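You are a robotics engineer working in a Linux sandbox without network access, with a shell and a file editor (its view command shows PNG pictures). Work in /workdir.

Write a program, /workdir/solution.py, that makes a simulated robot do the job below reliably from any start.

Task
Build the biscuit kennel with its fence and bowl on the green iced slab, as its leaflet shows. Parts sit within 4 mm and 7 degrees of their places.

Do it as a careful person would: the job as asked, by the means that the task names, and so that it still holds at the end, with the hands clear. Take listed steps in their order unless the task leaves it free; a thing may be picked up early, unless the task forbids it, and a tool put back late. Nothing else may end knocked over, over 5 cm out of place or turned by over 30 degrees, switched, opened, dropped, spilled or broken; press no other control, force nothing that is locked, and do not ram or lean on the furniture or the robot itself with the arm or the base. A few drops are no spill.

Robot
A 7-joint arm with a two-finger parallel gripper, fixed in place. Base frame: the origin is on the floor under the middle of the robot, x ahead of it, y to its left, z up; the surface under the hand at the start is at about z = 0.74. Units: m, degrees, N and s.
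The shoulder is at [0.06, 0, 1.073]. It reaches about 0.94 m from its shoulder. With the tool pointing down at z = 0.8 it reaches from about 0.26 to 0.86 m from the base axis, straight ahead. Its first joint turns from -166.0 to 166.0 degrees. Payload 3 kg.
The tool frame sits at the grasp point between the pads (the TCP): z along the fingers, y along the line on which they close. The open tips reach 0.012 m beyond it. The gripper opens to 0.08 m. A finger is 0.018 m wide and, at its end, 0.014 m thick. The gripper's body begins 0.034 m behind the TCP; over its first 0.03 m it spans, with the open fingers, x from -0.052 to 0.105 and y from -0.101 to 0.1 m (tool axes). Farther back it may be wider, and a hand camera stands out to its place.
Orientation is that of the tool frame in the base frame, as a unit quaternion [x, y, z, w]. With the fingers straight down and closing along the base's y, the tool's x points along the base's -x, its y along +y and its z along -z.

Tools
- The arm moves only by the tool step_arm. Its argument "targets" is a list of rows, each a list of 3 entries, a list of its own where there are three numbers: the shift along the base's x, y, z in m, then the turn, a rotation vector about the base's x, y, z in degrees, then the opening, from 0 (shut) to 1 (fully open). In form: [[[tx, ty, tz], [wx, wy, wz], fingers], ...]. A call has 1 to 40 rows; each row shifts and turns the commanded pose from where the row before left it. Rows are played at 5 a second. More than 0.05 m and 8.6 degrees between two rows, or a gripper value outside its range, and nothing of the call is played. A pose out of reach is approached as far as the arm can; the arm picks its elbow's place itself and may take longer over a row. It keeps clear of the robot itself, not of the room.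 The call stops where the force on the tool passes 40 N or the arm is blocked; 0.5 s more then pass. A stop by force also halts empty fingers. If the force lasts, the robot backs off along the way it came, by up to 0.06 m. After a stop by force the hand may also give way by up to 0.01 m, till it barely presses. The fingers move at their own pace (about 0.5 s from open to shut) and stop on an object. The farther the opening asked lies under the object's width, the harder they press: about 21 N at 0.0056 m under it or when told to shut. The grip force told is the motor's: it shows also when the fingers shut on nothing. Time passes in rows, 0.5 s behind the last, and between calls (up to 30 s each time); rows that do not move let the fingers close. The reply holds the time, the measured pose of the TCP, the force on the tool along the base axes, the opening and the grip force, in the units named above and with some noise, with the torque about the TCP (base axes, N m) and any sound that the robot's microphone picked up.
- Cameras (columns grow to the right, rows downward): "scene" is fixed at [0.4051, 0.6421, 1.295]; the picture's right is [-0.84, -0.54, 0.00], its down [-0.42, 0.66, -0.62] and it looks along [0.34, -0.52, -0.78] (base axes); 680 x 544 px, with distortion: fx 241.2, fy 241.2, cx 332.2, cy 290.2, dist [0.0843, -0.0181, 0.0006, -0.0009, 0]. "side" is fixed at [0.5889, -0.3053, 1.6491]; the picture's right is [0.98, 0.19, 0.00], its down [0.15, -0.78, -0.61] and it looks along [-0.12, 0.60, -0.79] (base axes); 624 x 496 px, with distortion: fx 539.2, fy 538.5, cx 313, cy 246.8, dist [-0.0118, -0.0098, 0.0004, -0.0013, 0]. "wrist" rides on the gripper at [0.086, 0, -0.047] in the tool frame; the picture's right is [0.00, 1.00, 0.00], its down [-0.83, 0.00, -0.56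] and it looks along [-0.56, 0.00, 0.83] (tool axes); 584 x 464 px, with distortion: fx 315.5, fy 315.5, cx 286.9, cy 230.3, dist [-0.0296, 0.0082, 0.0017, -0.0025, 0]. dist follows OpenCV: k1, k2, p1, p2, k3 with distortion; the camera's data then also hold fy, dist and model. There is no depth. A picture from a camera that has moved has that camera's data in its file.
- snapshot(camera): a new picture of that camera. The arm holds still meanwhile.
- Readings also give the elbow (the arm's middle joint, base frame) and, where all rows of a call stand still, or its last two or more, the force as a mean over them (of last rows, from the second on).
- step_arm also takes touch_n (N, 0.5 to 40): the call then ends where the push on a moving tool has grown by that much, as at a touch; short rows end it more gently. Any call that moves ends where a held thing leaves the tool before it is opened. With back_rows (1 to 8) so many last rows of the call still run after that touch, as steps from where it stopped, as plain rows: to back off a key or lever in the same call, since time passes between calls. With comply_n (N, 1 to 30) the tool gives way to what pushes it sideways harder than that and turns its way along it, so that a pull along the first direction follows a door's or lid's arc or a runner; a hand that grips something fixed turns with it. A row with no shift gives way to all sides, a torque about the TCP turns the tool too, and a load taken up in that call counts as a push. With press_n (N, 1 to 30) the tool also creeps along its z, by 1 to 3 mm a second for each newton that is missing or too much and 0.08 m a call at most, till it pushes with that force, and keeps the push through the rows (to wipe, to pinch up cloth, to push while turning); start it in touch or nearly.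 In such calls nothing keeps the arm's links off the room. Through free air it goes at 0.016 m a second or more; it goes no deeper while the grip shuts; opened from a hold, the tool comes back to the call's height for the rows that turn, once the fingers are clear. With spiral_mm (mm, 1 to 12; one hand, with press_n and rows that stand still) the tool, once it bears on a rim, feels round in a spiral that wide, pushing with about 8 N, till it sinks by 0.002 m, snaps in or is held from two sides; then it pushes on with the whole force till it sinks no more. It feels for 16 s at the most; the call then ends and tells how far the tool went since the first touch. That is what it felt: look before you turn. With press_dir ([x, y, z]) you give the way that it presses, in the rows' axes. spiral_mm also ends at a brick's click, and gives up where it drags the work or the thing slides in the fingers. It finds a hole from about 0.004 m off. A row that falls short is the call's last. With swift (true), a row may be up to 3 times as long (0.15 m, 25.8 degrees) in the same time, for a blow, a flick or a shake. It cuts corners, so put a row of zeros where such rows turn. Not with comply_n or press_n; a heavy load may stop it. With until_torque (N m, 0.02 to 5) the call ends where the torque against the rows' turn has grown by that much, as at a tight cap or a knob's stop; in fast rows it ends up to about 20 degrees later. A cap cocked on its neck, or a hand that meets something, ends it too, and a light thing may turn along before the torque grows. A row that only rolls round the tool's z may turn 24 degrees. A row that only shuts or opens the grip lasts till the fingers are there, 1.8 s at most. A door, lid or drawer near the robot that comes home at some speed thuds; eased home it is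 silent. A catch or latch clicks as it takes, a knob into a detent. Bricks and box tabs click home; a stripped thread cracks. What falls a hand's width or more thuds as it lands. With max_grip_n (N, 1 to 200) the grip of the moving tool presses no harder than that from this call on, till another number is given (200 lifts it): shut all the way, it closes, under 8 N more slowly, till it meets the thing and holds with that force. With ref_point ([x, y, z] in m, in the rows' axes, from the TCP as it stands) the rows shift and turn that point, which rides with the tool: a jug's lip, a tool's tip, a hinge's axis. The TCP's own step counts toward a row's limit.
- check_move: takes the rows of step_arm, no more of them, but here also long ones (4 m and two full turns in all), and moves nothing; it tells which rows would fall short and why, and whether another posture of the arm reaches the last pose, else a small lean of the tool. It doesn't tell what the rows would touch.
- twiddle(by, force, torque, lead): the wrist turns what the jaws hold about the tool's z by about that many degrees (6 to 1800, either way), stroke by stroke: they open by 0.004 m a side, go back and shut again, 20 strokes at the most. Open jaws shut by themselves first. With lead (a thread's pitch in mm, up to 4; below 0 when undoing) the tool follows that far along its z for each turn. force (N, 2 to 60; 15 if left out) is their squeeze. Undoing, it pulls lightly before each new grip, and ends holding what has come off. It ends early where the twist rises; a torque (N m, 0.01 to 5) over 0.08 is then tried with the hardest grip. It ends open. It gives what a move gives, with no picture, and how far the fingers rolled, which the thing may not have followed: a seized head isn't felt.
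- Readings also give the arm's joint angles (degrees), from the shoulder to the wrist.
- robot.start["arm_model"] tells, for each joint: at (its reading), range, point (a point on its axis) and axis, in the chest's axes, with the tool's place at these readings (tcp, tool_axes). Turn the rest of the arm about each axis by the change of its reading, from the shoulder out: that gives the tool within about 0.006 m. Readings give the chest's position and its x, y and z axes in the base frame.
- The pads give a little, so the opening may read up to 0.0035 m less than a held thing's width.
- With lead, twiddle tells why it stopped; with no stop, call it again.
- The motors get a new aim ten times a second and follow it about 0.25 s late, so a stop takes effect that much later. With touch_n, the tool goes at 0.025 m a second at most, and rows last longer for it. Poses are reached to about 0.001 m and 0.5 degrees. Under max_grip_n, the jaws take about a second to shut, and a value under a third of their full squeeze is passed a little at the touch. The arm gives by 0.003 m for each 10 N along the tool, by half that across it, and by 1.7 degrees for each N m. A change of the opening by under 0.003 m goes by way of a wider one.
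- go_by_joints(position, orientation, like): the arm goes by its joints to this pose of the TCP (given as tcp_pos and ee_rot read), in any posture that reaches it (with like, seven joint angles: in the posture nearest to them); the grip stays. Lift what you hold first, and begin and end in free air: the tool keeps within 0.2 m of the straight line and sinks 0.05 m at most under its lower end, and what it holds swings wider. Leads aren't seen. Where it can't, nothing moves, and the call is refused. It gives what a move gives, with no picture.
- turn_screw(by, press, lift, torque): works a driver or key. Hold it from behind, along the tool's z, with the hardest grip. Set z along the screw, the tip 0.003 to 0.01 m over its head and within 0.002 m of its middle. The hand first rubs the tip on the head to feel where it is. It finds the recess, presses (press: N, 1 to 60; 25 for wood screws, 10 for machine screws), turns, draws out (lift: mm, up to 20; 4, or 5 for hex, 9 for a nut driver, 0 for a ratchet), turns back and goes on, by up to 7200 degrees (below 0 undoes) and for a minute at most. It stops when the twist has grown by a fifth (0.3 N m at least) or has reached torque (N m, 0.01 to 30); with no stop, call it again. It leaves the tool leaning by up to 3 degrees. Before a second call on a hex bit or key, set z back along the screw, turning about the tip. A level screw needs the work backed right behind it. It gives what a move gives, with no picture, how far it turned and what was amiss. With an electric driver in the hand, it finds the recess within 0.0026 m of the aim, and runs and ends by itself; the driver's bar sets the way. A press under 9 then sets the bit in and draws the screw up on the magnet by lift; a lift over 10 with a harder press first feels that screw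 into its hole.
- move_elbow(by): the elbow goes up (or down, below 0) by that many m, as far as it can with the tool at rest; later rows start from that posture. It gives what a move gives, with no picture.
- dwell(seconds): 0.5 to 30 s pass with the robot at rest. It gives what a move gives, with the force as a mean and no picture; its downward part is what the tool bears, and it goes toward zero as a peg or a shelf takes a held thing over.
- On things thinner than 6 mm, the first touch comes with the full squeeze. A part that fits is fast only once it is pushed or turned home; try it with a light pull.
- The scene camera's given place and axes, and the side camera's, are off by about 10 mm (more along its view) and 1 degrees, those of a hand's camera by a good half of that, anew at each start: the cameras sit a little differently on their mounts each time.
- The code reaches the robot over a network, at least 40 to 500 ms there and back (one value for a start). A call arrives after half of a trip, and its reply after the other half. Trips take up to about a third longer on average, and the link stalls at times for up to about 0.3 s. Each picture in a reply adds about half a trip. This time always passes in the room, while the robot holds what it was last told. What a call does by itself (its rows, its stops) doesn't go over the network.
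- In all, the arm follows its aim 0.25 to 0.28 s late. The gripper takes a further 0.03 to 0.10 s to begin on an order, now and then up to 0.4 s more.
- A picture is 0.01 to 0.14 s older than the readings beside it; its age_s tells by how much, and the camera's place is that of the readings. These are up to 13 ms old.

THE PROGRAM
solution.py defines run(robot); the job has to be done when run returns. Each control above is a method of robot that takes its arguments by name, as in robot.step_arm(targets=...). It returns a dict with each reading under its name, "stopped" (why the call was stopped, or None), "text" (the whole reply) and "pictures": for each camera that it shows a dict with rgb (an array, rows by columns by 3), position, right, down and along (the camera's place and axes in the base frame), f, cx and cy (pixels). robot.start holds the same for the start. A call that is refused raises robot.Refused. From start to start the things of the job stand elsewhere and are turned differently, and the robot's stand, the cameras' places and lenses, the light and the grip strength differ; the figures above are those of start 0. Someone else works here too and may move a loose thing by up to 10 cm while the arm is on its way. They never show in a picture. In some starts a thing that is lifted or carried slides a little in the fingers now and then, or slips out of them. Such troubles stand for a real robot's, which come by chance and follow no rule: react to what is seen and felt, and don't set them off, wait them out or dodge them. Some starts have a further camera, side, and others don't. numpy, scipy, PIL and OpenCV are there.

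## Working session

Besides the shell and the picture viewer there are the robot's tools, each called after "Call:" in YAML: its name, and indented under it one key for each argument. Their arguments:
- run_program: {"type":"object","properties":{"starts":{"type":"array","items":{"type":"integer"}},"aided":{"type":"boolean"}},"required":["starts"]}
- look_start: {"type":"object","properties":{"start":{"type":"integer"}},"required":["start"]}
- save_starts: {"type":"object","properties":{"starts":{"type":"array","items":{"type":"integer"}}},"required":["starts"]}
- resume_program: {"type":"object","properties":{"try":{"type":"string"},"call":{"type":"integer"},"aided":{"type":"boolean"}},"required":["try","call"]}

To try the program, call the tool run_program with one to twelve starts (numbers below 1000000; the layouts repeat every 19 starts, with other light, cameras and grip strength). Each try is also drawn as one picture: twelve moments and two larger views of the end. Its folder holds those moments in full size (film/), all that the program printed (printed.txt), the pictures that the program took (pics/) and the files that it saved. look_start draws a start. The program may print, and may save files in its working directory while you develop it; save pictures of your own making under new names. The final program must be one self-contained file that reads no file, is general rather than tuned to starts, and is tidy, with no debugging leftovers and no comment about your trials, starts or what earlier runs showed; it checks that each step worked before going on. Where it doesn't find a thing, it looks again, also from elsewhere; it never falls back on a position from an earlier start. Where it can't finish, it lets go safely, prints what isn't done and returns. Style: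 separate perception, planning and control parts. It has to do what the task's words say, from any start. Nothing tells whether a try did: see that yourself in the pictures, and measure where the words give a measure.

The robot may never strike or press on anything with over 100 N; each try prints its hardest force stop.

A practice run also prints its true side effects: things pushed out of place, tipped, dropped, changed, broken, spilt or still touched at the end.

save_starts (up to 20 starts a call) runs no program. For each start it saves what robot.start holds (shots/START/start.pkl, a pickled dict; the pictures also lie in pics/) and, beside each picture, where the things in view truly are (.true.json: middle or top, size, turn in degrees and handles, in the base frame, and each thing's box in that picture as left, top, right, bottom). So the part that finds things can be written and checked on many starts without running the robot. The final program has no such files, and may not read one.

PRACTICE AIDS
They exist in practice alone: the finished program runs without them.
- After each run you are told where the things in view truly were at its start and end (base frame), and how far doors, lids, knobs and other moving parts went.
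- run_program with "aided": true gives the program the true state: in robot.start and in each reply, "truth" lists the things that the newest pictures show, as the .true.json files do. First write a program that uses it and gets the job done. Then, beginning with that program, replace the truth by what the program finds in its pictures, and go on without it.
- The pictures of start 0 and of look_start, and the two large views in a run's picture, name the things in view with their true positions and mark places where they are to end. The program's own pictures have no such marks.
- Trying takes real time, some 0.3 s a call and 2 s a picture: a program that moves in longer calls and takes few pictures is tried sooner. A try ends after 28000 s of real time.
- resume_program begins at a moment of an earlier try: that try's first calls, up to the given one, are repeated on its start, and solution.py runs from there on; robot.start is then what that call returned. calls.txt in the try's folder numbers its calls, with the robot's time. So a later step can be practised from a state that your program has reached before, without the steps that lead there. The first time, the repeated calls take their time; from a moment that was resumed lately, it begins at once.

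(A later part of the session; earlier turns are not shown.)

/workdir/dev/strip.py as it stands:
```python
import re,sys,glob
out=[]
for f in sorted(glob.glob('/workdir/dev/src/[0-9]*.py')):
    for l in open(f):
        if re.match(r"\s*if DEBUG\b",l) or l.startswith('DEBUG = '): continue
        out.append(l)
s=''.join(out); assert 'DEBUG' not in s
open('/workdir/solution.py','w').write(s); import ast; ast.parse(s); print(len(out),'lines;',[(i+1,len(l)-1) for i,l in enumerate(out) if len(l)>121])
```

```bash
cd /workdir/dev; sed -n 341,669p src/20_perception.py
```

```text
        """The share of the views that see the colour in a cell.  One that sees another part there counts little."""
        own, parts, bare = (self.counts[..., n].astype(np.float32)
                            for n in (PART_COLOURS.index(colour), -3, -1 if colour == 'mint' else -2))
        return own / (own + 0.2 * (parts - own) + (2 if colour in ('mint', 'red', 'carob') else 6) * bare + 1)

    def resting(self, kind, rests, count):
        """The likeliest poses of things of a kind that rest in these ways, on the ground or on a holder."""
        filled = self.filled(kind.colour)
        rows, columns = np.nonzero(cv2.dilate(filled.max(axis=0), disc(2)) > 0.4)
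        flat = self.LOW[:2] + self.CELL * np.c_[columns, rows]
        filled = np.pad(filled, 32)
        strides = np.array(filled.strides[::-1]) // filled.itemsize
        filled = filled.ravel()
        found = []
        for rest, lift in itertools.product(rests, (0, 7)):
            floor = apply(rest, kind.corners - kind.middle)[:, 2].min()
            places = np.c_[flat, ground(*flat.T) + lift - floor]
            cells = (np.round((places - self.LOW) / self.CELL).astype(int) + 32) @ strides
            span = 1 if kind.round and rest is UPRIGHT else 360 if rest is not UPRIGHT else 180
            for heading in np.arange(0, span, min(30, 400 / kind.radius)):
                turned = turn(z=heading) @ rest
                core, halo = (np.round(apply(turned, points - kind.middle) / self.CELL).astype(int) @ strides
                              for points in (kind.core, kind.halo))
                halo = halo[apply(turned, kind.halo - kind.middle)[:, 2] > floor]
                likely = np.arange(len(cells))
                for some_core in (core[:4], core[:16]):
                    likely = likely[filled[cells[likely, None] + some_core].mean(axis=1) > 0.25]
                scores = (filled[cells[likely, None] + core].mean(axis=1)
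                          - filled[cells[likely, None] + halo].mean(axis=1))
                found += [(score, places[cell], turned) for score, cell in zip(scores, likely) if score > 0.12]
        return self.best(kind, found, count, 0.4 * kind.radius + 6, 180)

    def tumbled(self, kind, count):
        """The likeliest poses of a thing that may lie in any way, found by improving many chance poses."""
        filled, chance = self.filled(kind.colour), np.random.default_rng(0)
        cells = (self.LOW + self.CELL * lattice((0, 0, 0), np.subtract(self.SHAPE, 1), 1).astype(np.float32))
        filled[(cells[:, 2] < ground(cells[:, 0], cells[:, 1]) - 1).reshape(self.SHAPE).T] = -1
        odds = np.maximum(filled.T.ravel() - 0.3, 0).astype(float) ** 4 + 1e-15
        filled, probes = np.pad(filled, 1, constant_values=-1), np.vstack([kind.core, kind.halo]) - kind.middle

        def score(places, axes):
            points = places[:, None] + probes @ axes.transpose(0, 2, 1)
            x, y, z = self.cells(points).T
            inside, outside = np.split(filled[z, y, x], [len(kind.core)])
            afloat = (points[..., 2].T - self.tops[y, x])[:len(kind.core)].min(axis=0)
            return inside.mean(axis=0) - outside.clip(0).mean(axis=0) - 0.5 * ramp(afloat, 8, 40)

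        places = cells[chance.choice(len(cells), 600, p=odds / odds.sum())].astype(float)
        axes = Rotation.from_quat(chance.normal(size=(len(places), 4))).as_matrix()
        scores = score(places, axes)
        for size in np.geomspace(0.5, 0.03, 120):
            moved = places + chance.normal(size=places.shape) * size * kind.radius * 0.3
            turned = Rotation.from_rotvec(chance.normal(size=places.shape) * size * 0.7).as_matrix() @ axes
            trial = score(moved, turned)
            better = trial > scores
            places[better], axes[better], scores[better] = moved[better], turned[better], trial[better]
        found = [(score, place, frame(turned, (0, 0, 0))) for score, place, turned in zip(scores, places, axes)]
        return self.best(kind, found, count, 10, 15)

    def best(self, kind, found, count, distance, angle):
        """Of poses given as score, middle and turn, the best that differ by the distance or the angle."""
        tried, chosen = [], []
        for score, place, turned in sorted(found, key=lambda entry: -entry[0])[:4000]:
            guess = Thing(kind, move(*place) @ turned @ move(*-kind.middle), score)
            if all(length(place - other) > distance or angle < 180 and guess.off(pose)[1] > angle
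                   for other, pose in tried):
                tried.append((place, guess.pose))
                chosen += [guess] * (not any(overlap(guess, thing) for thing in self.known))
            if len(chosen) == count or score < 0.12:
                break
        return chosen


def overlap(one, other):
    """Whether two things take up the same room."""
    inside = other.distance(apply(one.pose, one.kind.core)) < 1
    return inside.mean() > 0.15 or length(one.middle - other.middle) < 8


def in_the_way(thing, others):
    """Those of the other things that are in a thing's place or over it, the highest first."""
    column = np.vstack([apply(move(z=z) @ thing.pose, some(thing.kind.cloud, 600)) for z in range(0, 140, 3)])
    met = [other for other in others if length((other.middle - thing.middle)[:2]) < 160
           and other.distance(column).min() < -2]
    return sorted(met, key=lambda other: -other.middle[2])


def views_of(thing, views, others, count=4):
    """The views that show the most of a thing."""
    core = apply(thing.pose, thing.kind.core[:30])
    others = others + [Thing(thing.kind.trim, thing.pose)]

    def worth(view):
        points = apply(inverse(view.camera), core)
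        shown = view.shows(view.project(points))
        return (shown & ~view.hides(core, others)).mean() / length(points.mean(axis=0)) if shown.any() else 0

    ranked = sorted(((worth(view), view) for view in views), key=lambda entry: -entry[0])
    return [view for value, view in ranked[:count] if value > 0]


class Stocktaking:
    """Works out from a set of views where the parts of the kit are, given what was known before."""

    def __init__(self, views, seats):
        self.views, self.seats, self.kit, self.found = views, seats, [seat.kind for seat in seats], []

    def wants(self, kind):
        """How many more things of a kind there are.  The two gables are told apart at the end."""
        kinds = GABLES if kind in GABLES else (kind,)
        return sum(other in kinds for other in self.kit) - sum(thing.kind in kinds for thing in self.found)

    def admits(self, thing):
        return self.wants(thing.kind) > 0 and not any(overlap(thing, other) for other in self.found)

    def fit(self, guess, others, spread=(6, 6, 3, 4, 4, 6)):
        """The guess, fitted to the views that show it best.  A pose in which nothing could rest counts less."""
        others = [BOARD, SLAB] + others
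        views = views_of(guess, self.views, others)
        thing = settled(refine(guess, views, others, spread)) if views else Thing(guess.kind, guess.pose, 0)
        for kind in GABLES if thing.kind in GABLES else (thing.kind,):
            thing.quality = max(thing.quality, judge(Thing(kind, thing.pose), views, others))
        if thing.kind is BOWL:
            thing = mouth_up(thing, views)
        thing.quality *= 1 if supported(thing, others) else 0.7
        if DEBUG == 2: print('   ', round(guess.quality, 2), show(thing), supported(thing, others))
        return thing

    def check(self, known):
        """Takes over the known things that the views bear out or can't see, and returns the doubtful ones.

        A seated part has been measured from close by, so it takes plain evidence to overturn that.  One that lies
        under other seated parts hardly shows, and is borne out by them.
        """
        seated = [thing for seat in self.seats[::-1] for thing in known if seat.takes(thing)]
        doubtful = []
        for thing in seated + [thing for thing in known if thing not in seated]:
            others = [BOARD, SLAB] + without(known, thing)
            views = views_of(thing, self.views, others)
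            coloured = colouring(thing, views, others)
            if len(coloured) < len(thing.kind.core):
                self.found.append(thing)
                continue
            old = judge(thing, views, others, slack=1.2 if thing in seated else 0.6)
            new = self.fit(thing, without(known, thing))
            if DEBUG == 2: print('      known', round(old, 2), round(coloured.mean(), 2), len(coloured))
            if thing in seated and (old > FOUND or in_the_way(thing, [t for t in self.found if t in seated])):
                self.found.append(new if new.quality > max(PLAIN, old + 0.3) else thing)
            elif max(old, new.quality) > SURE:
                self.found.append(new if new.quality > old + 0.15 else thing)
            elif coloured.mean() > 0.5:
                doubtful += [new, Thing(thing.kind, thing.pose, max(old + 0.15, 0.5))]
        return doubtful

    def seek(self, guesses_of, spread):
        """Takes in the new things that are beyond doubt, and returns the doubtful ones."""
        kinds, doubtful = [kind for kind in dict.fromkeys(self.kit) if self.wants(kind)], []
        if kinds:
            votes = Votes(self.views, list(self.found))
            for guess in sorted((g for kind in kinds for g in guesses_of(votes, kind)), key=lambda g: -g.quality):
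                if self.admits(guess):
                    thing = self.fit(guess, self.found, spread)
                    upright = thing.pose[2, :3] @ thing.kind.rests[0][2, :3] > 0.998
                    if upright:
                        thing.quality += 0.1
                    else:
                        thing.quality *= 1 - borrowed(thing, views_of(thing, self.views, self.found), self.found) / 2
                    (self.found if upright and thing.quality > PLAIN and self.admits(thing) else doubtful).append(thing)
        return doubtful

    def tell_gables_apart(self, known):
        """A gable that has not moved keeps its kind.  Of the others, the one that looks more open has the doorway."""
        def openness(thing):
            others = [BOARD, SLAB] + without(self.found, thing)
            closed, doorway = (judge(Thing(kind, thing.pose), views_of(thing, self.views, others), others)
                               for kind in GABLES)
            return doorway - closed

        gables, kinds = [thing for thing in self.found if thing.kind in GABLES], [k for k in GABLES if k in self.kit]
        for thing, old in itertools.product(list(gables), known):
            if old.kind in kinds and thing in gables and overlap(thing, old):
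                thing.kind = old.kind
                gables.remove(thing)
                kinds.remove(old.kind)
        gables.sort(key=openness)
        if len(gables) == 1 and openness(gables[0]) > 0:
            kinds.reverse()
        for thing, kind in zip(gables, kinds):
            thing.kind = kind

    def take(self, known):
        """First the things known before, then those that stand as they should, then those that lie in other ways.

        A part that has fallen into a seat is half hidden by its neighbours, and is looked for there by name.
        """
        def upright(votes, kind):
            return votes.resting(kind, kind.rests[:1], 4 + 2 * self.wants(kind))

        def fallen(votes, kind):
            return votes.resting(kind, kind.rests[1:], 3) + votes.tumbled(kind, 4 + 3 * self.wants(kind))

        doubtful = self.check(known) + self.seek(upright, (6, 6, 3, 4, 4, 6)) + self.seek(fallen, (6, 6, 6, 10, 10, 10))
        guesses = [Thing(seat.kind, seat.pose) for seat in self.seats] * bool(known)
        fits = [self.fit(guess, self.found) for guess in guesses if self.admits(guess)]
        doubtful += [thing for thing in fits if thing.quality > 0.5]
        for thing in sorted(doubtful, key=lambda thing: -thing.quality):
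            if thing.quality > FOUND and self.admits(thing):
                self.found.append(thing)
        self.tell_gables_apart(known)
        return self.found


def refine_resting(thing, views, others, spread):
    """The thing as close views show it.  Unless it is borne out where it was, places around it are tried too."""
    def fit(shift):
        return settled(refine(Thing(thing.kind, move(*shift) @ thing.pose), views, others, spread))

    seen = fit((0, 0, 0))
    if seen.quality > SURE and length(seen.middle - thing.middle) < 4:
        return seen
    best = max(map(fit, lathe([(7, 0), (14, 0)], 8)), key=lambda other: other.quality)
    return best if best.quality > max(SURE, seen.quality + 0.2) else seen


def refine_held(held, view, others, margin):
    """The thing in the fingers, with its pose in the tool frame.

    It may have slid or swung between the pads.  Where that fits better by the margin, the smallest such change that
    fits about as well as any is taken.
    """
    def fit(pose):
        return refine(Thing(held.kind, pose), [view], others, spread, (5, 3, 3, 2, 1.5, 1), view.tool, slack=1.2)

    spread = 3 if held.kind is STICK else 0.4, 1, 1.5, 0.7, 1.5, 2 if held.kind is ROOF else 0.7
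    slid = [move(z=slide) for slide in (*np.arange(2.5, 26, 2.5), -3, -6)]
    swung = [move(z=slide) @ turn(y=way * tip) for tip in (8, 15, 23, 34) for slide in (0, 6) for way in (1, -1)]
    seen = fit(view.tool @ held.pose)
    for changes, enough, gain in ((slid, PLAIN, margin), (swung, SURE, margin + 0.1)):
        if seen.quality < enough:
            fits = [fit(view.tool @ change @ held.pose) for change in changes]
            best = max(other.quality for other in fits)
            if best > seen.quality + gain:
                first = next(other for other in fits if other.quality > 0.87 * best)
                again = fit(first.pose)
                seen = again if again.quality > 0.87 * first.quality else first
    return Thing(held.kind, inverse(view.tool) @ seen.pose, seen.quality)


def spot_slab(view, height):
    """The rough pose of the board in the base frame, if the view shows the slab lying at about that height."""
    cell, low, size = 3.0, np.array([-200.0, -1000.0, height]), (450, 667)
    plane = view.lens @ (inverse(view.given) @ move(*low))[:3, [0, 1, 3]] * (cell, cell, 1)
    green = cv2.warpPerspective(view.shade('lawn') * view.valid, plane, size, flags=cv2.WARP_INVERSE_MAP) > 127
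    green &= lattice((0, 0), np.subtract(size, 1), 1).reshape(*size, 2).transpose(1, 0, 2) @ plane[2, :2] > -plane[2, 2]
    best = None
    for contour in cv2.findContours(green.astype(np.uint8), cv2.RETR_EXTERNAL, cv2.CHAIN_APPROX_SIMPLE)[0]:
        middle, sides, heading = cv2.minAreaRect(contour)
        off = abs(np.log((np.sort(sides)[::-1] + 1) * cell / LAWN_SIZE)).max()
        off += max(0.0, 0.75 - cv2.contourArea(contour) / (np.prod(sides) + 1))
        if off < 0.3 and (best is None or off < best[0]):
            best = off, low + (*np.multiply(middle, cell), 0), heading + 90 * (sides[1] > sides[0])
    if best is None:
        return None
    _, place, heading = best
    heading += 180 * (abs(wrap(heading + 90 - bearing(place))) > 90)        # the leaflet stands on the far side
    return move(*place) @ turn(z=heading) @ move(-LAWN_MIDDLE[0], -LAWN_MIDDLE[1], -LAWN)


class Eye:
    """The wrist camera, with what has been learnt about its mount and its colours."""

    def __init__(self, robot, arm):
        self.robot, self.arm = robot, arm
        self.mounts, self.mount_error, self.white = [], np.eye(4), np.ones(3)

    def look(self):
        view = View(self.robot.snapshot(camera='wrist')['pictures']['wrist'], self.arm.opening, self.white)
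        self.mounts.append(inverse(self.arm.reading) @ view.given)
        return self.locate(view)

    def locate(self, view):
        mount = np.median(self.mounts, axis=0)
        given = inverse(self.arm.reach.board) @ view.given
        view.camera, view.tool = given @ self.mount_error, given @ inverse(frame(mount[:3, :3], mount[:3, 3]))
        return view

    def balance(self, views):
        """Takes the bare board around the slab for white."""
        flat = lattice((-200, -90), (170, 150), 6)
        board = np.c_[flat, np.zeros(len(flat))][off_slab(*flat.T) > 5]
        pixels = [view.project(apply(inverse(view.camera), board)) for view in views]
        rgb = np.vstack([sample(view.rgb, p[view.shows(p)]) for view, p in zip(views, pixels)])
        top = rgb.max(axis=1)
        tint = np.median(rgb[(rgb.min(axis=1) > 0.65 * top) & (top > 0.4) & (top < 0.97)], axis=0)
        self.white = self.white * tint / tint.mean()
        for view in views:
            view.rgb, view.shades = view.rgb / np.float32(tint / tint.mean()), {}

    def follow_slab(self, views, things):
        """Moves the board frame along if the views show that the slab has been shifted.  Returns the shift."""
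        before = judge(SLAB, views, things)
        if before > PLAIN:
            return np.eye(4)
        seen = refine(SLAB, views, things, (5, 5, 0.01, 0.01, 0.01, 3), (12, 8, 6, 4, 2, 1.5))
        if seen.quality < FOUND:
            rough = refine(Thing(BARE_SLAB, np.eye(4)), views, [], (20, 20, 0.01, 0.01, 0.01, 5), (40, 25, 15, 8, 4))
            things = [Thing(t.kind, rough.pose @ t.pose) if off_slab(*t.middle[:2]) < 0 else t for t in things]
            seen = refine(Thing(SLAB.kind, rough.pose), views, things, (5, 5, 0.01, 0.01, 0.01, 3), (8, 6, 4, 2, 1.5))
        if seen.quality < max(0.6, before + 0.2):
            return np.eye(4)
        if DEBUG: print('   SLAB MOVED', difference(np.eye(4), seen.pose), before, seen.quality)
        self.arm.reach.board = self.arm.reach.board @ seen.pose
        for view in views:
            self.locate(view)
        return seen.pose

    def calibrate(self, views):
        """Finds the board's pose and the camera's mount from views of the slab.  Tells how well they then fit."""
        def seen_at(view, x):
            return inverse(view.camera @ twist(x[6:])) @ twist(x[:6])

        spread = (20, 20, 20, 0.01, 0.01, 5) + (8, 8, 10, 1, 1, 1)
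        for kind, reaches in ((BARE_SLAB, (30, 15, 8, 4)), (SLAB.kind, (5, 3, 2, 1.5, 1.5))):
            x = adjust(Thing(kind, np.eye(4)), views, seen_at, spread, reaches, [])
            self.arm.reach.board = self.arm.reach.board @ twist(x[:6])
            self.mount_error = self.mount_error @ twist(x[6:])
            for view in views:
                self.locate(view)
        return judge(SLAB, views, [])
```

```bash
cd /workdir/dev; cp -r src src_v7; python strip.py; python lint.py; wc -l ../solution.py; grep -n "DEBUG\|show(\|open(\|pickle" ../solution.py; cp ../solution.py clean_025.py; cat chk.py
```

```text
2151 lines; []
undefined x top
unused ['run', '__post_init__']
attrs? ['go_by_joints', 'Refused', 'snapshot', 'equations', 'move_elbow', 'step_arm', 'as_rotvec', 'as_matrix']
2151 ../solution.py
import sys,numpy as np
# line: start slabx slaby slabyaw | 14 x,y pairs (mm)
REL=dict(g1=[(-50,45)],g2=[(-50,-35)],w=[(-10,5),(-90,5)],r=[(-50-35.2,5),(-50+35.2,5)],s=[(-50,5)],p=[(32,-68),(112,-68),(112,-20),(112,60)],rl=[(112,20),(72,-68)],b=[(64,18)])
order='g1 g2 w w r r s p p p p rl rl b'.split()
for l in sys.stdin:
    v=list(map(float,l.split()))
    if not v: continue
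    P=np.reshape(v[4:],(-1,2))-v[1:3]; best=None
    for yaw in v[3]+np.linspace(-.5,.5,11):
        a=np.radians(yaw); Q=P@np.array([[np.cos(a),-np.sin(a)],[np.sin(a),np.cos(a)]])
        d=np.array([np.linalg.norm(np.array(REL[k])-q,axis=1).min() for k,q in zip(order,Q)])
        if best is None or d[7:11].sum()<best[7:11].sum(): best=d
    print(int(v[0]),'max %.1f'%best.max(),order[best.argmax()],best.round(1))
```

Call:
run_program:
  starts: [236,237,238,239,240,241,242,243,244,245,246,247]
  aided: false

```text
start 236: the program ran to its end; ended at 940 s after 425 calls; force stops 0; side effects: none; picture: runs/025_start236/film.png
truly, at the start (base frame, m): closed biscuit gable middle [0.384, 0.627, 0.799], turned -45.0 degrees; biscuit doorway gable middle [0.331, 0.574, 0.799], turned -45.0 degrees; biscuit side wall middle [0.278, 0.521, 0.78], turned -45.0 degrees; biscuit side wall middle [0.225, 0.468, 0.78], turned -45.0 degrees; dark biscuit roof middle [0.706, 0.263, 0.761], turned -45.0 degrees; dark biscuit roof middle [0.78, 0.189, 0.761], turned -45.0 degrees; red striped ridge stick middle [0.666, 0.146, 0.763], turned 45.0 degrees; green striped fence post middle [0.323, 0.441, 0.774], turned -153.0 degrees; green striped fence post middle [0.19, 0.443, 0.774], turned -102.0 degrees; green striped fence post middle [0.322, 0.299, 0.774], turned 24.0 degrees; green striped fence post middle [0.287, 0.403, 0.774], turned -43.0 degrees; pink wafer rail middle [0.628, 0.107, 0.76], turned -45.0 degrees; pink wafer rail middle [0.589, 0.069, 0.76], turned -45.0 degrees; little carob bowl middle [0.424, 0.268, 0.759], turned -5.0 degrees
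truly, at the end (base frame, m): closed biscuit gable middle [0.528, 0.462, 0.817], turned -45.0 degrees; biscuit doorway gable middle [0.471, 0.406, 0.817], turned -45.0 degrees; biscuit side wall middle [0.528, 0.406, 0.798], turned -135.0 degrees; biscuit side wall middle [0.471, 0.462, 0.798], turned -135.0 degrees; dark biscuit roof middle [0.474, 0.459, 0.857], turned -45.0 degrees; dark biscuit roof middle [0.526, 0.409, 0.857], turned -45.0 degrees; red striped ridge stick middle [0.499, 0.434, 0.873], turned 135.0 degrees; green striped fence post middle [0.562, 0.268, 0.792], turned -123.0 degrees; green striped fence post middle [0.653, 0.358, 0.792], turned -178.0 degrees; green striped fence post middle [0.506, 0.324, 0.792], turned -21.0 degrees; green striped fence post middle [0.597, 0.302, 0.792], turned -29.0 degrees; pink wafer rail middle [0.624, 0.33, 0.805], turned 45.0 degrees; pink wafer rail middle [0.534, 0.296, 0.805], turned 135.0 degrees; little carob bowl middle [0.589, 0.363, 0.776], turned -79.0 degrees; iced lawn slab middle [0.532, 0.395, 0.763], turned -45.0 degrees; white baking board middle [0.493, 0.356, 0.751], turned -45.0 degrees
Setback: stopped in row 3: the held thing left the tool; the commanded pose is now the measured one.
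The kennel, its bowl and its fence are built.

start 237: the program ran to its end; ended at 771 s after 380 calls; force stops 0; side effects: none; picture: runs/025_start237/film.png
truly, at the start (base frame, m): closed biscuit gable middle [0.49, 0.521, 0.799], turned -45.0 degrees; biscuit doorway gable middle [0.437, 0.468, 0.799], turned -45.0 degrees; biscuit side wall middle [0.384, 0.415, 0.78], turned -45.0 degrees; biscuit side wall middle [0.331, 0.362, 0.78], turned -45.0 degrees; dark biscuit roof middle [0.812, 0.157, 0.761], turned -45.0 degrees; dark biscuit roof middle [0.88, 0.057, 0.761], turned -48.0 degrees; red striped ridge stick middle [0.772, 0.04, 0.763], turned 45.0 degrees; green striped fence post middle [0.528, 0.173, 0.774], turned -174.0 degrees; green striped fence post middle [0.305, 0.313, 0.774], turned -160.0 degrees; green striped fence post middle [0.415, 0.342, 0.774], turned -111.0 degrees; green striped fence post middle [0.588, 0.115, 0.774], turned 116.0 degrees; pink wafer rail middle [0.734, 0.001, 0.76], turned -45.0 degrees; pink wafer rail middle [0.695, -0.037, 0.76], turned -45.0 degrees; little carob bowl middle [0.841, -0.047, 0.758], turned -148.0 degrees; white baking board middle [0.6, 0.249, 0.751], turned -45.0 degrees; iced lawn slab middle [0.639, 0.288, 0.763], turned -45.0 degrees
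truly, at the end (base frame, m): closed biscuit gable middle [0.634, 0.355, 0.817], turned -45.0 degrees; biscuit doorway gable middle [0.578, 0.298, 0.817], turned -45.0 degrees; biscuit side wall middle [0.635, 0.298, 0.798], turned -135.0 degrees; biscuit side wall middle [0.577, 0.354, 0.798], turned -135.0 degrees; dark biscuit roof middle [0.581, 0.353, 0.857], turned -45.0 degrees; dark biscuit roof middle [0.631, 0.3, 0.857], turned -45.0 degrees; red striped ridge stick middle [0.606, 0.326, 0.873], turned 135.0 degrees; green striped fence post middle [0.612, 0.218, 0.792], turned -159.0 degrees; green striped fence post middle [0.76, 0.251, 0.792], turned 140.0 degrees; green striped fence post middle [0.704, 0.195, 0.792], turned -66.0 degrees; green striped fence post middle [0.669, 0.161, 0.792], turned 161.0 degrees; pink wafer rail middle [0.732, 0.223, 0.805], turned 45.0 degrees; pink wafer rail middle [0.641, 0.189, 0.805], turned 135.0 degrees; little carob bowl middle [0.696, 0.256, 0.776], turned -27.0 degrees; iced lawn slab middle [0.638, 0.288, 0.763], turned -45.0 degrees; white baking board middle [0.6, 0.249, 0.751], turned -45.0 degrees
The kennel, its bowl and its fence are built.

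start 238: the program ran to its end; ended at 1018 s after 416 calls; force stops 0; side effects: none; picture: runs/025_start238/film.png
truly, at the start (base frame, m): closed biscuit gable middle [0.49, 0.733, 0.799], turned -45.0 degrees; biscuit doorway gable middle [0.437, 0.68, 0.799], turned -45.0 degrees; biscuit side wall middle [0.384, 0.627, 0.78], turned -45.0 degrees; biscuit side wall middle [0.331, 0.574, 0.78], turned -45.0 degrees; dark biscuit roof middle [0.812, 0.369, 0.761], turned -45.0 degrees; dark biscuit roof middle [0.881, 0.236, 0.761], turned 31.0 degrees; red striped ridge stick middle [0.772, 0.252, 0.763], turned 45.0 degrees; green striped fence post middle [0.267, 0.546, 0.765], turned -21.0 degrees; green striped fence post middle [0.405, 0.389, 0.765], turned 6.0 degrees; green striped fence post middle [0.475, 0.376, 0.774], turned 66.0 degrees; green striped fence post middle [0.622, 0.262, 0.774], turned 25.0 degrees; pink wafer rail middle [0.734, 0.214, 0.76], turned -45.0 degrees; pink wafer rail middle [0.695, 0.175, 0.76], turned -45.0 degrees; little carob bowl middle [0.554, 0.28, 0.758], turned -102.0 degrees
truly, at the end (base frame, m): closed biscuit gable middle [0.635, 0.567, 0.817], turned -45.0 degrees; biscuit doorway gable middle [0.579, 0.51, 0.817], turned -45.0 degrees; biscuit side wall middle [0.635, 0.51, 0.798], turned -135.0 degrees; biscuit side wall middle [0.578, 0.567, 0.798], turned -135.0 degrees; dark biscuit roof middle [0.582, 0.564, 0.857], turned -45.0 degrees; dark biscuit roof middle [0.631, 0.512, 0.857], turned -45.0 degrees; red striped ridge stick middle [0.607, 0.539, 0.873], turned -45.0 degrees; green striped fence post middle [0.76, 0.463, 0.792], turned -81.0 degrees; green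 striped fence post middle [0.704, 0.406, 0.792], turned 21.0 degrees; green striped fence post middle [0.613, 0.429, 0.792], turned 67.0 degrees; green striped fence post middle [0.67, 0.372, 0.792], turned 55.0 degrees; pink wafer rail middle [0.731, 0.435, 0.805], turned 45.0 degrees; pink wafer rail middle [0.641, 0.401, 0.805], turned 135.0 degrees; little carob bowl middle [0.696, 0.467, 0.776], turned -116.0 degrees; iced lawn slab middle [0.638, 0.5, 0.763], turned -45.0 degrees; white baking board middle [0.6, 0.461, 0.751], turned -45.0 degrees
Setback: the fingers have not closed on the roof.
The kennel, its bowl and its fence are built.

start 239: the program ran to its end; ended at 816 s after 410 calls; force stops 0; side effects: none; picture: runs/025_start239/film.png
truly, at the start (base frame, m): closed biscuit gable middle [0.384, 0.698, 0.799], turned -45.0 degrees; biscuit doorway gable middle [0.331, 0.645, 0.799], turned -45.0 degrees; biscuit side wall middle [0.278, 0.592, 0.78], turned -45.0 degrees; biscuit side wall middle [0.225, 0.539, 0.78], turned -45.0 degrees; dark biscuit roof middle [0.706, 0.334, 0.761], turned -45.0 degrees; dark biscuit roof middle [0.78, 0.26, 0.761], turned -45.0 degrees; red striped ridge stick middle [0.666, 0.217, 0.763], turned 45.0 degrees; green striped fence post middle [0.327, 0.373, 0.774], turned 138.0 degrees; green striped fence post middle [0.192, 0.526, 0.774], turned 30.0 degrees; green striped fence post middle [0.386, 0.628, 0.774], turned -125.0 degrees; green striped fence post middle [0.657, 0.369, 0.774], turned -131.0 degrees; pink wafer rail middle [0.628, 0.178, 0.76], turned -45.0 degrees; pink wafer rail middle [0.589, 0.14, 0.76], turned -45.0 degrees; little carob bowl middle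 [0.235, 0.435, 0.755], turned -13.0 degrees; white baking board middle [0.493, 0.426, 0.751], turned -45.0 degrees; iced lawn slab middle [0.532, 0.465, 0.763], turned -45.0 degrees
truly, at the end (base frame, m): closed biscuit gable middle [0.53, 0.533, 0.817], turned -45.0 degrees; biscuit doorway gable middle [0.473, 0.476, 0.817], turned -45.0 degrees; biscuit side wall middle [0.53, 0.476, 0.798], turned -135.0 degrees; biscuit side wall middle [0.473, 0.532, 0.798], turned -135.0 degrees; dark biscuit roof middle [0.474, 0.528, 0.857], turned -45.0 degrees; dark biscuit roof middle [0.526, 0.479, 0.857], turned -45.0 degrees; red striped ridge stick middle [0.501, 0.504, 0.873], turned -45.0 degrees; green striped fence post middle [0.564, 0.337, 0.792], turned 137.0 degrees; green striped fence post middle [0.654, 0.428, 0.792], turned -46.0 degrees; green striped fence post middle [0.598, 0.372, 0.792], turned -126.0 degrees; green striped fence post middle [0.507, 0.394, 0.792], turned -116.0 degrees; pink wafer rail middle [0.626, 0.4, 0.805], turned 45.0 degrees; pink wafer rail middle [0.536, 0.365, 0.805], turned 135.0 degrees; little carob bowl middle [0.591, 0.432, 0.776], turned -87.0 degrees; iced lawn slab middle [0.533, 0.465, 0.763], turned -45.0 degrees; white baking board middle [0.493, 0.426, 0.751], turned -45.0 degrees
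The kennel, its bowl and its fence are built.

start 240: the program ran to its end; ended at 797 s after 380 calls; force stops 0; side effects: none; picture: runs/025_start240/film.png
truly, at the start (base frame, m): closed biscuit gable middle [0.49, 0.663, 0.799], turned -45.0 degrees; biscuit doorway gable middle [0.437, 0.61, 0.799], turned -45.0 degrees; biscuit side wall middle [0.384, 0.556, 0.78], turned -45.0 degrees; biscuit side wall middle [0.331, 0.503, 0.78], turned -45.0 degrees; dark biscuit roof middle [0.812, 0.298, 0.761], turned -45.0 degrees; dark biscuit roof middle [0.887, 0.202, 0.761], turned -54.0 degrees; red striped ridge stick middle [0.772, 0.181, 0.763], turned 45.0 degrees; green striped fence post middle [0.559, 0.312, 0.774], turned -52.0 degrees; green striped fence post middle [0.38, 0.522, 0.774], turned 163.0 degrees; green striped fence post middle [0.68, 0.039, 0.765], turned 163.0 degrees; green striped fence post middle [0.503, 0.243, 0.765], turned -169.0 degrees; pink wafer rail middle [0.734, 0.143, 0.76], turned -45.0 degrees; pink wafer rail middle [0.695, 0.104, 0.76], turned -45.0 degrees; little carob bowl middle [0.581, 0.18, 0.758], turned 10.0 degrees
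truly, at the end (base frame, m): closed biscuit gable middle [0.635, 0.496, 0.817], turned -45.0 degrees; biscuit doorway gable middle [0.579, 0.44, 0.817], turned -45.0 degrees; biscuit side wall middle [0.636, 0.439, 0.798], turned -135.0 degrees; biscuit side wall middle [0.579, 0.496, 0.798], turned -135.0 degrees; dark biscuit roof middle [0.581, 0.493, 0.857], turned -45.0 degrees; dark biscuit roof middle [0.632, 0.442, 0.857], turned -45.0 degrees; red striped ridge stick middle [0.606, 0.467, 0.873], turned 135.0 degrees; green striped fence post middle [0.613, 0.358, 0.792], turned -22.0 degrees; green striped fence post middle [0.761, 0.392, 0.792], turned 104.0 degrees; green striped fence post middle [0.704, 0.336, 0.792], turned -161.0 degrees; green striped fence post middle [0.669, 0.301, 0.792], turned -146.0 degrees; pink wafer rail middle [0.732, 0.364, 0.805], turned 45.0 degrees; pink wafer rail middle [0.641, 0.329, 0.805], turned 135.0 degrees; little carob bowl middle [0.696, 0.397, 0.776], turned 69.0 degrees; iced lawn slab middle [0.638, 0.429, 0.763], turned -45.0 degrees; white baking board middle [0.599, 0.39, 0.751], turned -45.0 degrees
Setback: the post does not sit in the fingers.
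Setback: something is in the way.
The kennel, its bowl and its fence are built.

start 241: the program ran to its end; ended at 805 s after 377 calls; force stops 0; side effects: none; picture: runs/025_start241/film.png
truly, at the start (base frame, m): closed biscuit gable middle [0.454, 0.698, 0.799], turned -45.0 degrees; biscuit doorway gable middle [0.401, 0.645, 0.799], turned -45.0 degrees; biscuit side wall middle [0.348, 0.592, 0.78], turned -45.0 degrees; biscuit side wall middle [0.295, 0.539, 0.78], turned -45.0 degrees; dark biscuit roof middle [0.776, 0.334, 0.761], turned -45.0 degrees; dark biscuit roof middle [0.869, 0.233, 0.761], turned 75.0 degrees; red striped ridge stick middle [0.737, 0.217, 0.763], turned 45.0 degrees; green striped fence post middle [0.476, 0.61, 0.774], turned -176.0 degrees; green striped fence post middle [0.416, 0.588, 0.774], turned 168.0 degrees; green striped fence post middle [0.446, 0.535, 0.774], turned 156.0 degrees; green striped fence post middle [0.469, 0.256, 0.765], turned 129.0 degrees; pink wafer rail middle [0.699, 0.178, 0.76], turned -45.0 degrees; pink wafer rail middle [0.66, 0.14, 0.76], turned -45.0 degrees; little carob bowl middle [0.575, 0.217, 0.758], turned -134.0 degrees
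truly, at the end (base frame, m): closed biscuit gable middle [0.6, 0.531, 0.817], turned -45.0 degrees; biscuit doorway gable middle [0.543, 0.475, 0.817], turned -45.0 degrees; biscuit side wall middle [0.599, 0.476, 0.798], turned -135.0 degrees; biscuit side wall middle [0.543, 0.531, 0.798], turned -135.0 degrees; dark biscuit roof middle [0.546, 0.529, 0.857], turned -45.0 degrees; dark biscuit roof middle [0.596, 0.477, 0.857], turned 135.0 degrees; red striped ridge stick middle [0.572, 0.503, 0.873], turned 135.0 degrees; green striped fence post middle [0.668, 0.371, 0.792], turned -56.0 degrees; green striped fence post middle [0.725, 0.427, 0.792], turned 95.0 degrees; green striped fence post middle [0.634, 0.338, 0.792], turned -158.0 degrees; green striped fence post middle [0.578, 0.394, 0.792], turned 130.0 degrees; pink wafer rail middle [0.696, 0.4, 0.805], turned 45.0 degrees; pink wafer rail middle [0.607, 0.366, 0.805], turned 135.0 degrees; little carob bowl middle [0.66, 0.432, 0.776], turned -82.0 degrees; iced lawn slab middle [0.603, 0.465, 0.763], turned -45.0 degrees; white baking board middle [0.564, 0.426, 0.751], turned -45.0 degrees
Setback: stopped in row 8: the held thing left the tool; the commanded pose is now the measured one.
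The kennel, its bowl and its fence are built.

start 242: the program ran to its end; ended at 825 s after 417 calls; force stops 0; side effects: none; picture: runs/025_start242/film.png
truly, at the start (base frame, m): closed biscuit gable middle [0.419, 0.663, 0.799], turned -45.0 degrees; biscuit doorway gable middle [0.366, 0.61, 0.799], turned -45.0 degrees; biscuit side wall middle [0.313, 0.556, 0.78], turned -45.0 degrees; biscuit side wall middle [0.26, 0.503, 0.78], turned -45.0 degrees; dark biscuit roof middle [0.741, 0.298, 0.761], turned -45.0 degrees; dark biscuit roof middle [0.836, 0.154, 0.761], turned 138.0 degrees; red striped ridge stick middle [0.702, 0.181, 0.763], turned 45.0 degrees; green striped fence post middle [0.33, 0.589, 0.774], turned -20.0 degrees; green striped fence post middle [0.344, 0.391, 0.774], turned -156.0 degrees; green striped fence post middle [0.284, 0.441, 0.774], turned 75.0 degrees; green striped fence post middle [0.547, 0.273, 0.774], turned 150.0 degrees; pink wafer rail middle [0.663, 0.143, 0.76], turned -45.0 degrees; pink wafer rail middle [0.624, 0.104, 0.76], turned -45.0 degrees; little carob bowl middle [0.593, 0.229, 0.758], turned -142.0 degrees; white baking board middle [0.529, 0.39, 0.751], turned -45.0 degrees; iced lawn slab middle [0.568, 0.429, 0.763], turned -45.0 degrees
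truly, at the end (base frame, m): closed biscuit gable middle [0.565, 0.497, 0.817], turned -45.0 degrees; biscuit doorway gable middle [0.508, 0.44, 0.817], turned -45.0 degrees; biscuit side wall middle [0.565, 0.44, 0.798], turned -135.0 degrees; biscuit side wall middle [0.508, 0.496, 0.798], turned -135.0 degrees; dark biscuit roof middle [0.511, 0.494, 0.857], turned -45.0 degrees; dark biscuit roof middle [0.56, 0.441, 0.857], turned 135.0 degrees; red striped ridge stick middle [0.537, 0.469, 0.873], turned 135.0 degrees; green striped fence post middle [0.69, 0.392, 0.792], turned -94.0 degrees; green striped fence post middle [0.599, 0.301, 0.792], turned -157.0 degrees; green striped fence post middle [0.633, 0.336, 0.792], turned 82.0 degrees; green striped fence post middle [0.542, 0.359, 0.792], turned 164.0 degrees; pink wafer rail middle [0.662, 0.364, 0.805], turned 45.0 degrees; pink wafer rail middle [0.571, 0.33, 0.805], turned 135.0 degrees; little carob bowl middle [0.625, 0.397, 0.776], turned -96.0 degrees; iced lawn slab middle [0.568, 0.429, 0.763], turned -45.0 degrees; white baking board middle [0.529, 0.39, 0.751], turned -45.0 degrees
The kennel, its bowl and its fence are built.

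start 243: the program ran to its end; ended at 1250 s after 565 calls; force stops 0; side effects: none; picture: runs/025_start243/film.png
truly, at the start (base frame, m): closed biscuit gable middle [0.384, 0.627, 0.799], turned -45.0 degrees; biscuit doorway gable middle [0.331, 0.574, 0.799], turned -45.0 degrees; biscuit side wall middle [0.278, 0.521, 0.78], turned -45.0 degrees; biscuit side wall middle [0.225, 0.468, 0.78], turned -45.0 degrees; dark biscuit roof middle [0.706, 0.263, 0.761], turned -45.0 degrees; dark biscuit roof middle [0.796, 0.1, 0.761], turned 136.0 degrees; red striped ridge stick middle [0.666, 0.146, 0.763], turned 45.0 degrees; green striped fence post middle [0.185, 0.417, 0.765], turned 13.0 degrees; green striped fence post middle [0.508, 0.074, 0.765], turned 8.0 degrees; green striped fence post middle [0.45, 0.289, 0.774], turned -127.0 degrees; green striped fence post middle [0.223, 0.518, 0.774], turned 156.0 degrees; pink wafer rail middle [0.628, 0.107, 0.76], turned -45.0 degrees; pink wafer rail middle [0.589, 0.069, 0.76], turned -45.0 degrees; little carob bowl middle [0.547, 0.166, 0.758], turned 128.0 degrees; white baking board middle [0.494, 0.355, 0.751], turned -45.0 degrees; iced lawn slab middle [0.532, 0.394, 0.763], turned -45.0 degrees
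truly, at the end (base frame, m): closed biscuit gable middle [0.529, 0.46, 0.817], turned -45.0 degrees; biscuit doorway gable middle [0.472, 0.404, 0.817], turned -45.0 degrees; biscuit side wall middle [0.529, 0.404, 0.798], turned -135.0 degrees; biscuit side wall middle [0.473, 0.46, 0.798], turned -135.0 degrees; dark biscuit roof middle [0.475, 0.457, 0.857], turned -45.0 degrees; dark biscuit roof middle [0.526, 0.407, 0.857], turned 135.0 degrees; red striped ridge stick middle [0.5, 0.431, 0.873], turned 135.0 degrees; green striped fence post middle [0.596, 0.3, 0.792], turned 11.0 degrees; green striped fence post middle [0.563, 0.267, 0.792], turned 52.0 degrees; green striped fence post middle [0.506, 0.323, 0.792], turned -114.0 degrees; green striped fence post middle [0.653, 0.357, 0.792], turned 177.0 degrees; pink wafer rail middle [0.625, 0.328, 0.805], turned 45.0 degrees; pink wafer rail middle [0.535, 0.295, 0.805], turned 135.0 degrees; little carob bowl middle [0.589, 0.362, 0.776], turned 158.0 degrees; iced lawn slab middle [0.532, 0.394, 0.763], turned -45.0 degrees; white baking board middle [0.494, 0.355, 0.751], turned -45.0 degrees
Setback: stopped in row 15: the held thing left the tool; the commanded pose is now the measured one.
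Setback: the post does not go in.
The kennel, its bowl and its fence are built.

start 244: the program ran to its end; ended at 919 s after 404 calls; force stops 0; side effects: none; picture: runs/025_start244/film.png
truly, at the start (base frame, m): closed biscuit gable middle [0.454, 0.698, 0.799], turned -45.0 degrees; biscuit doorway gable middle [0.401, 0.645, 0.799], turned -45.0 degrees; biscuit side wall middle [0.348, 0.592, 0.78], turned -45.0 degrees; biscuit side wall middle [0.295, 0.539, 0.78], turned -45.0 degrees; dark biscuit roof middle [0.776, 0.334, 0.761], turned -45.0 degrees; dark biscuit roof middle [0.851, 0.26, 0.761], turned -45.0 degrees; red striped ridge stick middle [0.737, 0.217, 0.763], turned 45.0 degrees; green striped fence post middle [0.469, 0.439, 0.774], turned 132.0 degrees; green striped fence post middle [0.448, 0.559, 0.774], turned 139.0 degrees; green striped fence post middle [0.302, 0.58, 0.774], turned -100.0 degrees; green striped fence post middle [0.648, 0.269, 0.774], turned -71.0 degrees; pink wafer rail middle [0.699, 0.178, 0.76], turned -45.0 degrees; pink wafer rail middle [0.66, 0.14, 0.76], turned -45.0 degrees; little carob bowl middle [0.571, 0.208, 0.758], turned -72.0 degrees
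truly, at the end (base frame, m): closed biscuit gable middle [0.601, 0.532, 0.817], turned -45.0 degrees; biscuit doorway gable middle [0.544, 0.476, 0.817], turned -45.0 degrees; biscuit side wall middle [0.6, 0.476, 0.798], turned -135.0 degrees; biscuit side wall middle [0.545, 0.532, 0.798], turned -135.0 degrees; dark biscuit roof middle [0.546, 0.528, 0.857], turned -45.0 degrees; dark biscuit roof middle [0.597, 0.478, 0.857], turned -45.0 degrees; red striped ridge stick middle [0.572, 0.504, 0.873], turned 135.0 degrees; green striped fence post middle [0.579, 0.394, 0.792], turned -120.0 degrees; green striped fence post middle [0.669, 0.372, 0.792], turned -130.0 degrees; green striped fence post middle [0.726, 0.429, 0.792], turned -174.0 degrees; green striped fence post middle [0.635, 0.338, 0.792], turned -36.0 degrees; pink wafer rail middle [0.698, 0.4, 0.805], turned 44.0 degrees; pink wafer rail middle [0.607, 0.366, 0.805], turned 135.0 degrees; little carob bowl middle [0.661, 0.433, 0.776], turned -27.0 degrees; iced lawn slab middle [0.604, 0.465, 0.763], turned -45.0 degrees; white baking board middle [0.565, 0.426, 0.751], turned -45.0 degrees
The kennel, its bowl and its fence are built.

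start 245: the program ran to its end; ended at 914 s after 428 calls; force stops 0; side effects: none; picture: runs/025_start245/film.png
truly, at the start (base frame, m): closed biscuit gable middle [0.525, 0.698, 0.799], turned -45.0 degrees; biscuit doorway gable middle [0.472, 0.645, 0.799], turned -45.0 degrees; biscuit side wall middle [0.419, 0.592, 0.78], turned -45.0 degrees; biscuit side wall middle [0.366, 0.539, 0.78], turned -45.0 degrees; dark biscuit roof middle [0.847, 0.334, 0.761], turned -45.0 degrees; dark biscuit roof middle [0.914, 0.231, 0.761], turned -102.0 degrees; red striped ridge stick middle [0.808, 0.217, 0.763], turned 45.0 degrees; green striped fence post middle [0.567, 0.601, 0.774], turned -154.0 degrees; green striped fence post middle [0.363, 0.599, 0.774], turned -42.0 degrees; green striped fence post middle [0.491, 0.673, 0.774], turned 100.0 degrees; green striped fence post middle [0.837, 0.133, 0.774], turned 144.0 degrees; pink wafer rail middle [0.769, 0.178, 0.76], turned -45.0 degrees; pink wafer rail middle [0.73, 0.139, 0.76], turned -45.0 degrees; little carob bowl middle [0.485, 0.358, 0.758], turned 100.0 degrees
truly, at the end (base frame, m): closed biscuit gable middle [0.67, 0.531, 0.817], turned 135.0 degrees; biscuit doorway gable middle [0.613, 0.475, 0.817], turned -45.0 degrees; biscuit side wall middle [0.67, 0.474, 0.798], turned -135.0 degrees; biscuit side wall middle [0.613, 0.531, 0.798], turned -135.0 degrees; dark biscuit roof middle [0.616, 0.528, 0.857], turned -45.0 degrees; dark biscuit roof middle [0.666, 0.477, 0.857], turned -45.0 degrees; red striped ridge stick middle [0.643, 0.504, 0.873], turned 136.0 degrees; green striped fence post middle [0.647, 0.394, 0.792], turned -4.0 degrees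; green striped fence post middle [0.795, 0.427, 0.792], turned 94.0 degrees; green striped fence post middle [0.738, 0.371, 0.792], turned 115.0 degrees; green striped fence post middle [0.704, 0.338, 0.792], turned -170.0 degrees; pink wafer rail middle [0.766, 0.399, 0.805], turned 45.0 degrees; pink wafer rail middle [0.677, 0.366, 0.805], turned 135.0 degrees; little carob bowl middle [0.731, 0.432, 0.776], turned 116.0 degrees; iced lawn slab middle [0.673, 0.465, 0.763], turned -45.0 degrees; white baking board middle [0.635, 0.426, 0.751], turned -45.0 degrees
Setback: the bowl does not sit as it should.
The kennel, its bowl and its fence are built.

start 246: the program ran to its end; ended at 797 s after 373 calls; force stops 0; side effects: none; picture: runs/025_start246/film.png
truly, at the start (base frame, m): closed biscuit gable middle [0.49, 0.592, 0.799], turned -45.0 degrees; biscuit doorway gable middle [0.437, 0.539, 0.799], turned -45.0 degrees; biscuit side wall middle [0.384, 0.486, 0.78], turned -45.0 degrees; biscuit side wall middle [0.331, 0.433, 0.78], turned -45.0 degrees; dark biscuit roof middle [0.812, 0.228, 0.761], turned -45.0 degrees; dark biscuit roof middle [0.886, 0.154, 0.761], turned -45.0 degrees; red striped ridge stick middle [0.772, 0.111, 0.763], turned 45.0 degrees; green striped fence post middle [0.38, 0.611, 0.774], turned 162.0 degrees; green striped fence post middle [0.456, 0.444, 0.774], turned -134.0 degrees; green striped fence post middle [0.252, 0.404, 0.765], turned -104.0 degrees; green striped fence post middle [0.5, 0.516, 0.774], turned 74.0 degrees; pink wafer rail middle [0.734, 0.072, 0.76], turned -45.0 degrees; pink wafer rail middle [0.695, 0.034, 0.76], turned -45.0 degrees; little carob bowl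 middle [0.489, 0.174, 0.75], turned -161.0 degrees; white baking board middle [0.599, 0.32, 0.751], turned -45.0 degrees; iced lawn slab middle [0.638, 0.359, 0.763], turned -45.0 degrees
truly, at the end (base frame, m): closed biscuit gable middle [0.635, 0.426, 0.817], turned -45.0 degrees; biscuit doorway gable middle [0.578, 0.369, 0.817], turned -45.0 degrees; biscuit side wall middle [0.635, 0.369, 0.798], turned -134.0 degrees; biscuit side wall middle [0.578, 0.426, 0.798], turned -135.0 degrees; dark biscuit roof middle [0.581, 0.423, 0.857], turned 135.0 degrees; dark biscuit roof middle [0.633, 0.373, 0.857], turned -45.0 degrees; red striped ridge stick middle [0.607, 0.398, 0.873], turned -45.0 degrees; green striped fence post middle [0.76, 0.322, 0.792], turned 118.0 degrees; green striped fence post middle [0.614, 0.288, 0.792], turned -51.0 degrees; green striped fence post middle [0.704, 0.265, 0.792], turned -103.0 degrees; green striped fence post middle [0.67, 0.232, 0.792], turned 164.0 degrees; pink wafer rail middle [0.732, 0.293, 0.805], turned 45.0 degrees; pink wafer rail middle [0.641, 0.26, 0.805], turned 135.0 degrees; little carob bowl middle [0.696, 0.327, 0.776], turned -161.0 degrees; iced lawn slab middle [0.639, 0.359, 0.763], turned -45.0 degrees; white baking board middle [0.6, 0.32, 0.751], turned -45.0 degrees
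The kennel, its bowl and its fence are built.

start 247: the program ran to its end; ended at 766 s after 359 calls; force stops 0; side effects: none; picture: runs/025_start247/film.png
truly, at the start (base frame, m): closed biscuit gable middle [0.419, 0.592, 0.799], turned -45.0 degrees; biscuit doorway gable middle [0.366, 0.539, 0.799], turned -45.0 degrees; biscuit side wall middle [0.313, 0.486, 0.78], turned -45.0 degrees; biscuit side wall middle [0.26, 0.433, 0.78], turned -45.0 degrees; dark biscuit roof middle [0.741, 0.228, 0.761], turned -45.0 degrees; dark biscuit roof middle [0.838, 0.156, 0.761], turned -134.0 degrees; red striped ridge stick middle [0.702, 0.111, 0.763], turned 45.0 degrees; green striped fence post middle [0.384, 0.197, 0.765], turned 127.0 degrees; green striped fence post middle [0.321, 0.281, 0.765], turned -143.0 degrees; green striped fence post middle [0.506, 0.149, 0.774], turned 91.0 degrees; green striped fence post middle [0.441, 0.158, 0.765], turned -148.0 degrees; pink wafer rail middle [0.663, 0.072, 0.76], turned -45.0 degrees; pink wafer rail middle [0.624, 0.033, 0.76], turned -45.0 degrees; little carob bowl middle [0.373, 0.251, 0.758], turned -179.0 degrees; white baking board middle [0.529, 0.32, 0.751], turned -45.0 degrees; iced lawn slab middle [0.568, 0.359, 0.763], turned -45.0 degrees
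truly, at the end (base frame, m): closed biscuit gable middle [0.564, 0.426, 0.817], turned -45.0 degrees; biscuit doorway gable middle [0.507, 0.369, 0.817], turned -45.0 degrees; biscuit side wall middle [0.564, 0.369, 0.798], turned -135.0 degrees; biscuit side wall middle [0.507, 0.426, 0.798], turned -135.0 degrees; dark biscuit roof middle [0.51, 0.423, 0.857], turned -45.0 degrees; dark biscuit roof middle [0.561, 0.372, 0.857], turned 135.0 degrees; red striped ridge stick middle [0.536, 0.397, 0.873], turned 135.0 degrees; green striped fence post middle [0.633, 0.265, 0.792], turned 81.0 degrees; green striped fence post middle [0.689, 0.322, 0.792], turned 172.0 degrees; green striped fence post middle [0.542, 0.288, 0.792], turned 96.0 degrees; green striped fence post middle [0.6, 0.232, 0.792], turned 168.0 degrees; pink wafer rail middle [0.662, 0.295, 0.805], turned 45.0 degrees; pink wafer rail middle [0.57, 0.26, 0.805], turned 135.0 degrees; little carob bowl middle [0.625, 0.327, 0.776], turned 106.0 degrees; iced lawn slab middle [0.568, 0.359, 0.763], turned -45.0 degrees; white baking board middle [0.529, 0.32, 0.751], turned -45.0 degrees
The kennel, its bowl and its fence are built.
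```

```bash
cd /workdir/dev; python chk.py <<'E'
236 532 395 -45 528 462 471 406 528 406 471 462 474 459 526 409 499 434 562 268 653 358 506 324 597 302 624 330 534 296 589 363
237 638 288 -45 634 355 578 298 635 298 577 354 581 353 631 300 606 326 612 218 760 251 704 195 669 161 732 223 641 189 696 256
238 638 500 -45 635 567 579 510 635 510 578 567 582 564 631 512 607 539 760 463 704 406 613 429 670 372 731 435 641 401 696 467
239 533 465 -45 530 533 473 476 530 476 473 532 474 528 526 479 501 504 564 337 654 428 598 372 507 394 626 400 536 365 591 432
240 638 429 -45 635 496 579 440 636 439 579 496 581 493 632 442 606 467 613 358 761 392 704 336 669 301 732 364 641 329 696 397
241 603 465 -45 600 531 543 475 599 476 543 531 546 529 596 477 572 503 668 371 725 427 634 338 578 394 696 400 607 366 660 432
242 568 429 -45 565 497 508 440 565 440 508 496 511 494 560 441 537 469 690 392 599 301 633 336 542 359 662 364 571 330 625 397
243 532 394 -45 529 460 472 404 529 404 473 460 475 457 526 407 500 431 596 300 563 267 506 323 653 357 625 328 535 295 589 362
244 604 465 -45 601 532 544 476 600 476 545 532 546 528 597 478 572 504 579 394 669 372 726 429 635 338 698 400 607 366 661 433
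245 673 465 -45 670 531 613 475 670 474 613 531 616 528 666 477 643 504 647 394 795 427 738 371 704 338 766 399 677 366 731 432
246 639 359 -45 635 426 578 369 635 369 578 426 581 423 633 373 607 398 760 322 614 288 704 265 670 232 732 293 641 260 696 327
247 568 359 -45 564 426 507 369 564 369 507 426 510 423 561 372 536 397 633 265 689 322 542 288 600 232 662 295 570 260 625 327
E
ls ../runs/025_start243; ls ../runs/025_start243/film
```

```text
236 max 1.5 r [0.7 1.  0.6 1.2 1.5 0.9 1.3 0.8 0.5 0.5 0.6 1.2 0.5 1.1]
237 max 2.0 r [0.5 0.6 0.8 1.5 1.3 2.  0.9 0.9 0.4 1.  0.3 0.7 0.2 0.5]
238 max 2.0 r [0.8 1.2 0.8 0.3 1.  2.  1.  0.7 1.1 0.3 0.9 0.6 0.2 0.7]
239 max 2.6 r [0.9 0.3 0.6 0.3 2.6 0.1 0.3 0.7 0.6 0.5 0.5 0.3 1.1 0.4]
240 max 1.7 w [0.9 1.4 1.7 1.5 0.5 1.4 0.7 0.2 1.5 0.5 1.2 0.5 1.1 0.3]
241 max 2.0 r [1.3 0.7 0.6 1.3 0.4 2.  1.2 0.6 1.1 0.4 0.7 0.3 1.3 1. ]
242 max 2.3 r [0.9 0.3 0.6 0.3 1.2 2.3 1.3 0.4 0.7 0.5 0.8 0.8 0.3 1.1]
243 max 2.0 s [1.2 0.8 0.8 1.6 1.1 1.4 2.  0.8 0.5 0.5 0.5 0.6 0.5 1.1]
244 max 1.3 w [0.8 0.6 0.6 1.3 1.2 1.  0.2 0.3 0.4 0.4 0.6 0.5 0.2 1.1]
245 max 2.0 r [1.2 0.8 1.7 1.4 1.1 2.  1.7 0.5 1.  0.5 0.5 0.6 1.5 0.3]
246 max 1.4 r [0.6 1.2 0.8 1.1 1.4 0.9 0.3 0.6 0.7 0.6 0.4 0.8 0.7 1.1]
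247 max 1.4 rl [0.6 1.2 0.8 1.1 1.4 1.  1.  0.6 0.6 0.5 1.2 1.4 0.7 1.1]
calls.txt
film
film.png
pics
printed.txt
solution.py
00_0s.png
01_44s.png
02_80s.png
03_139s.png
04_196s.png
05_280s.png
06_417s.png
07_572s.png
08_790s.png
09_925s.png
10_1088s.png
11_1250s.png
```

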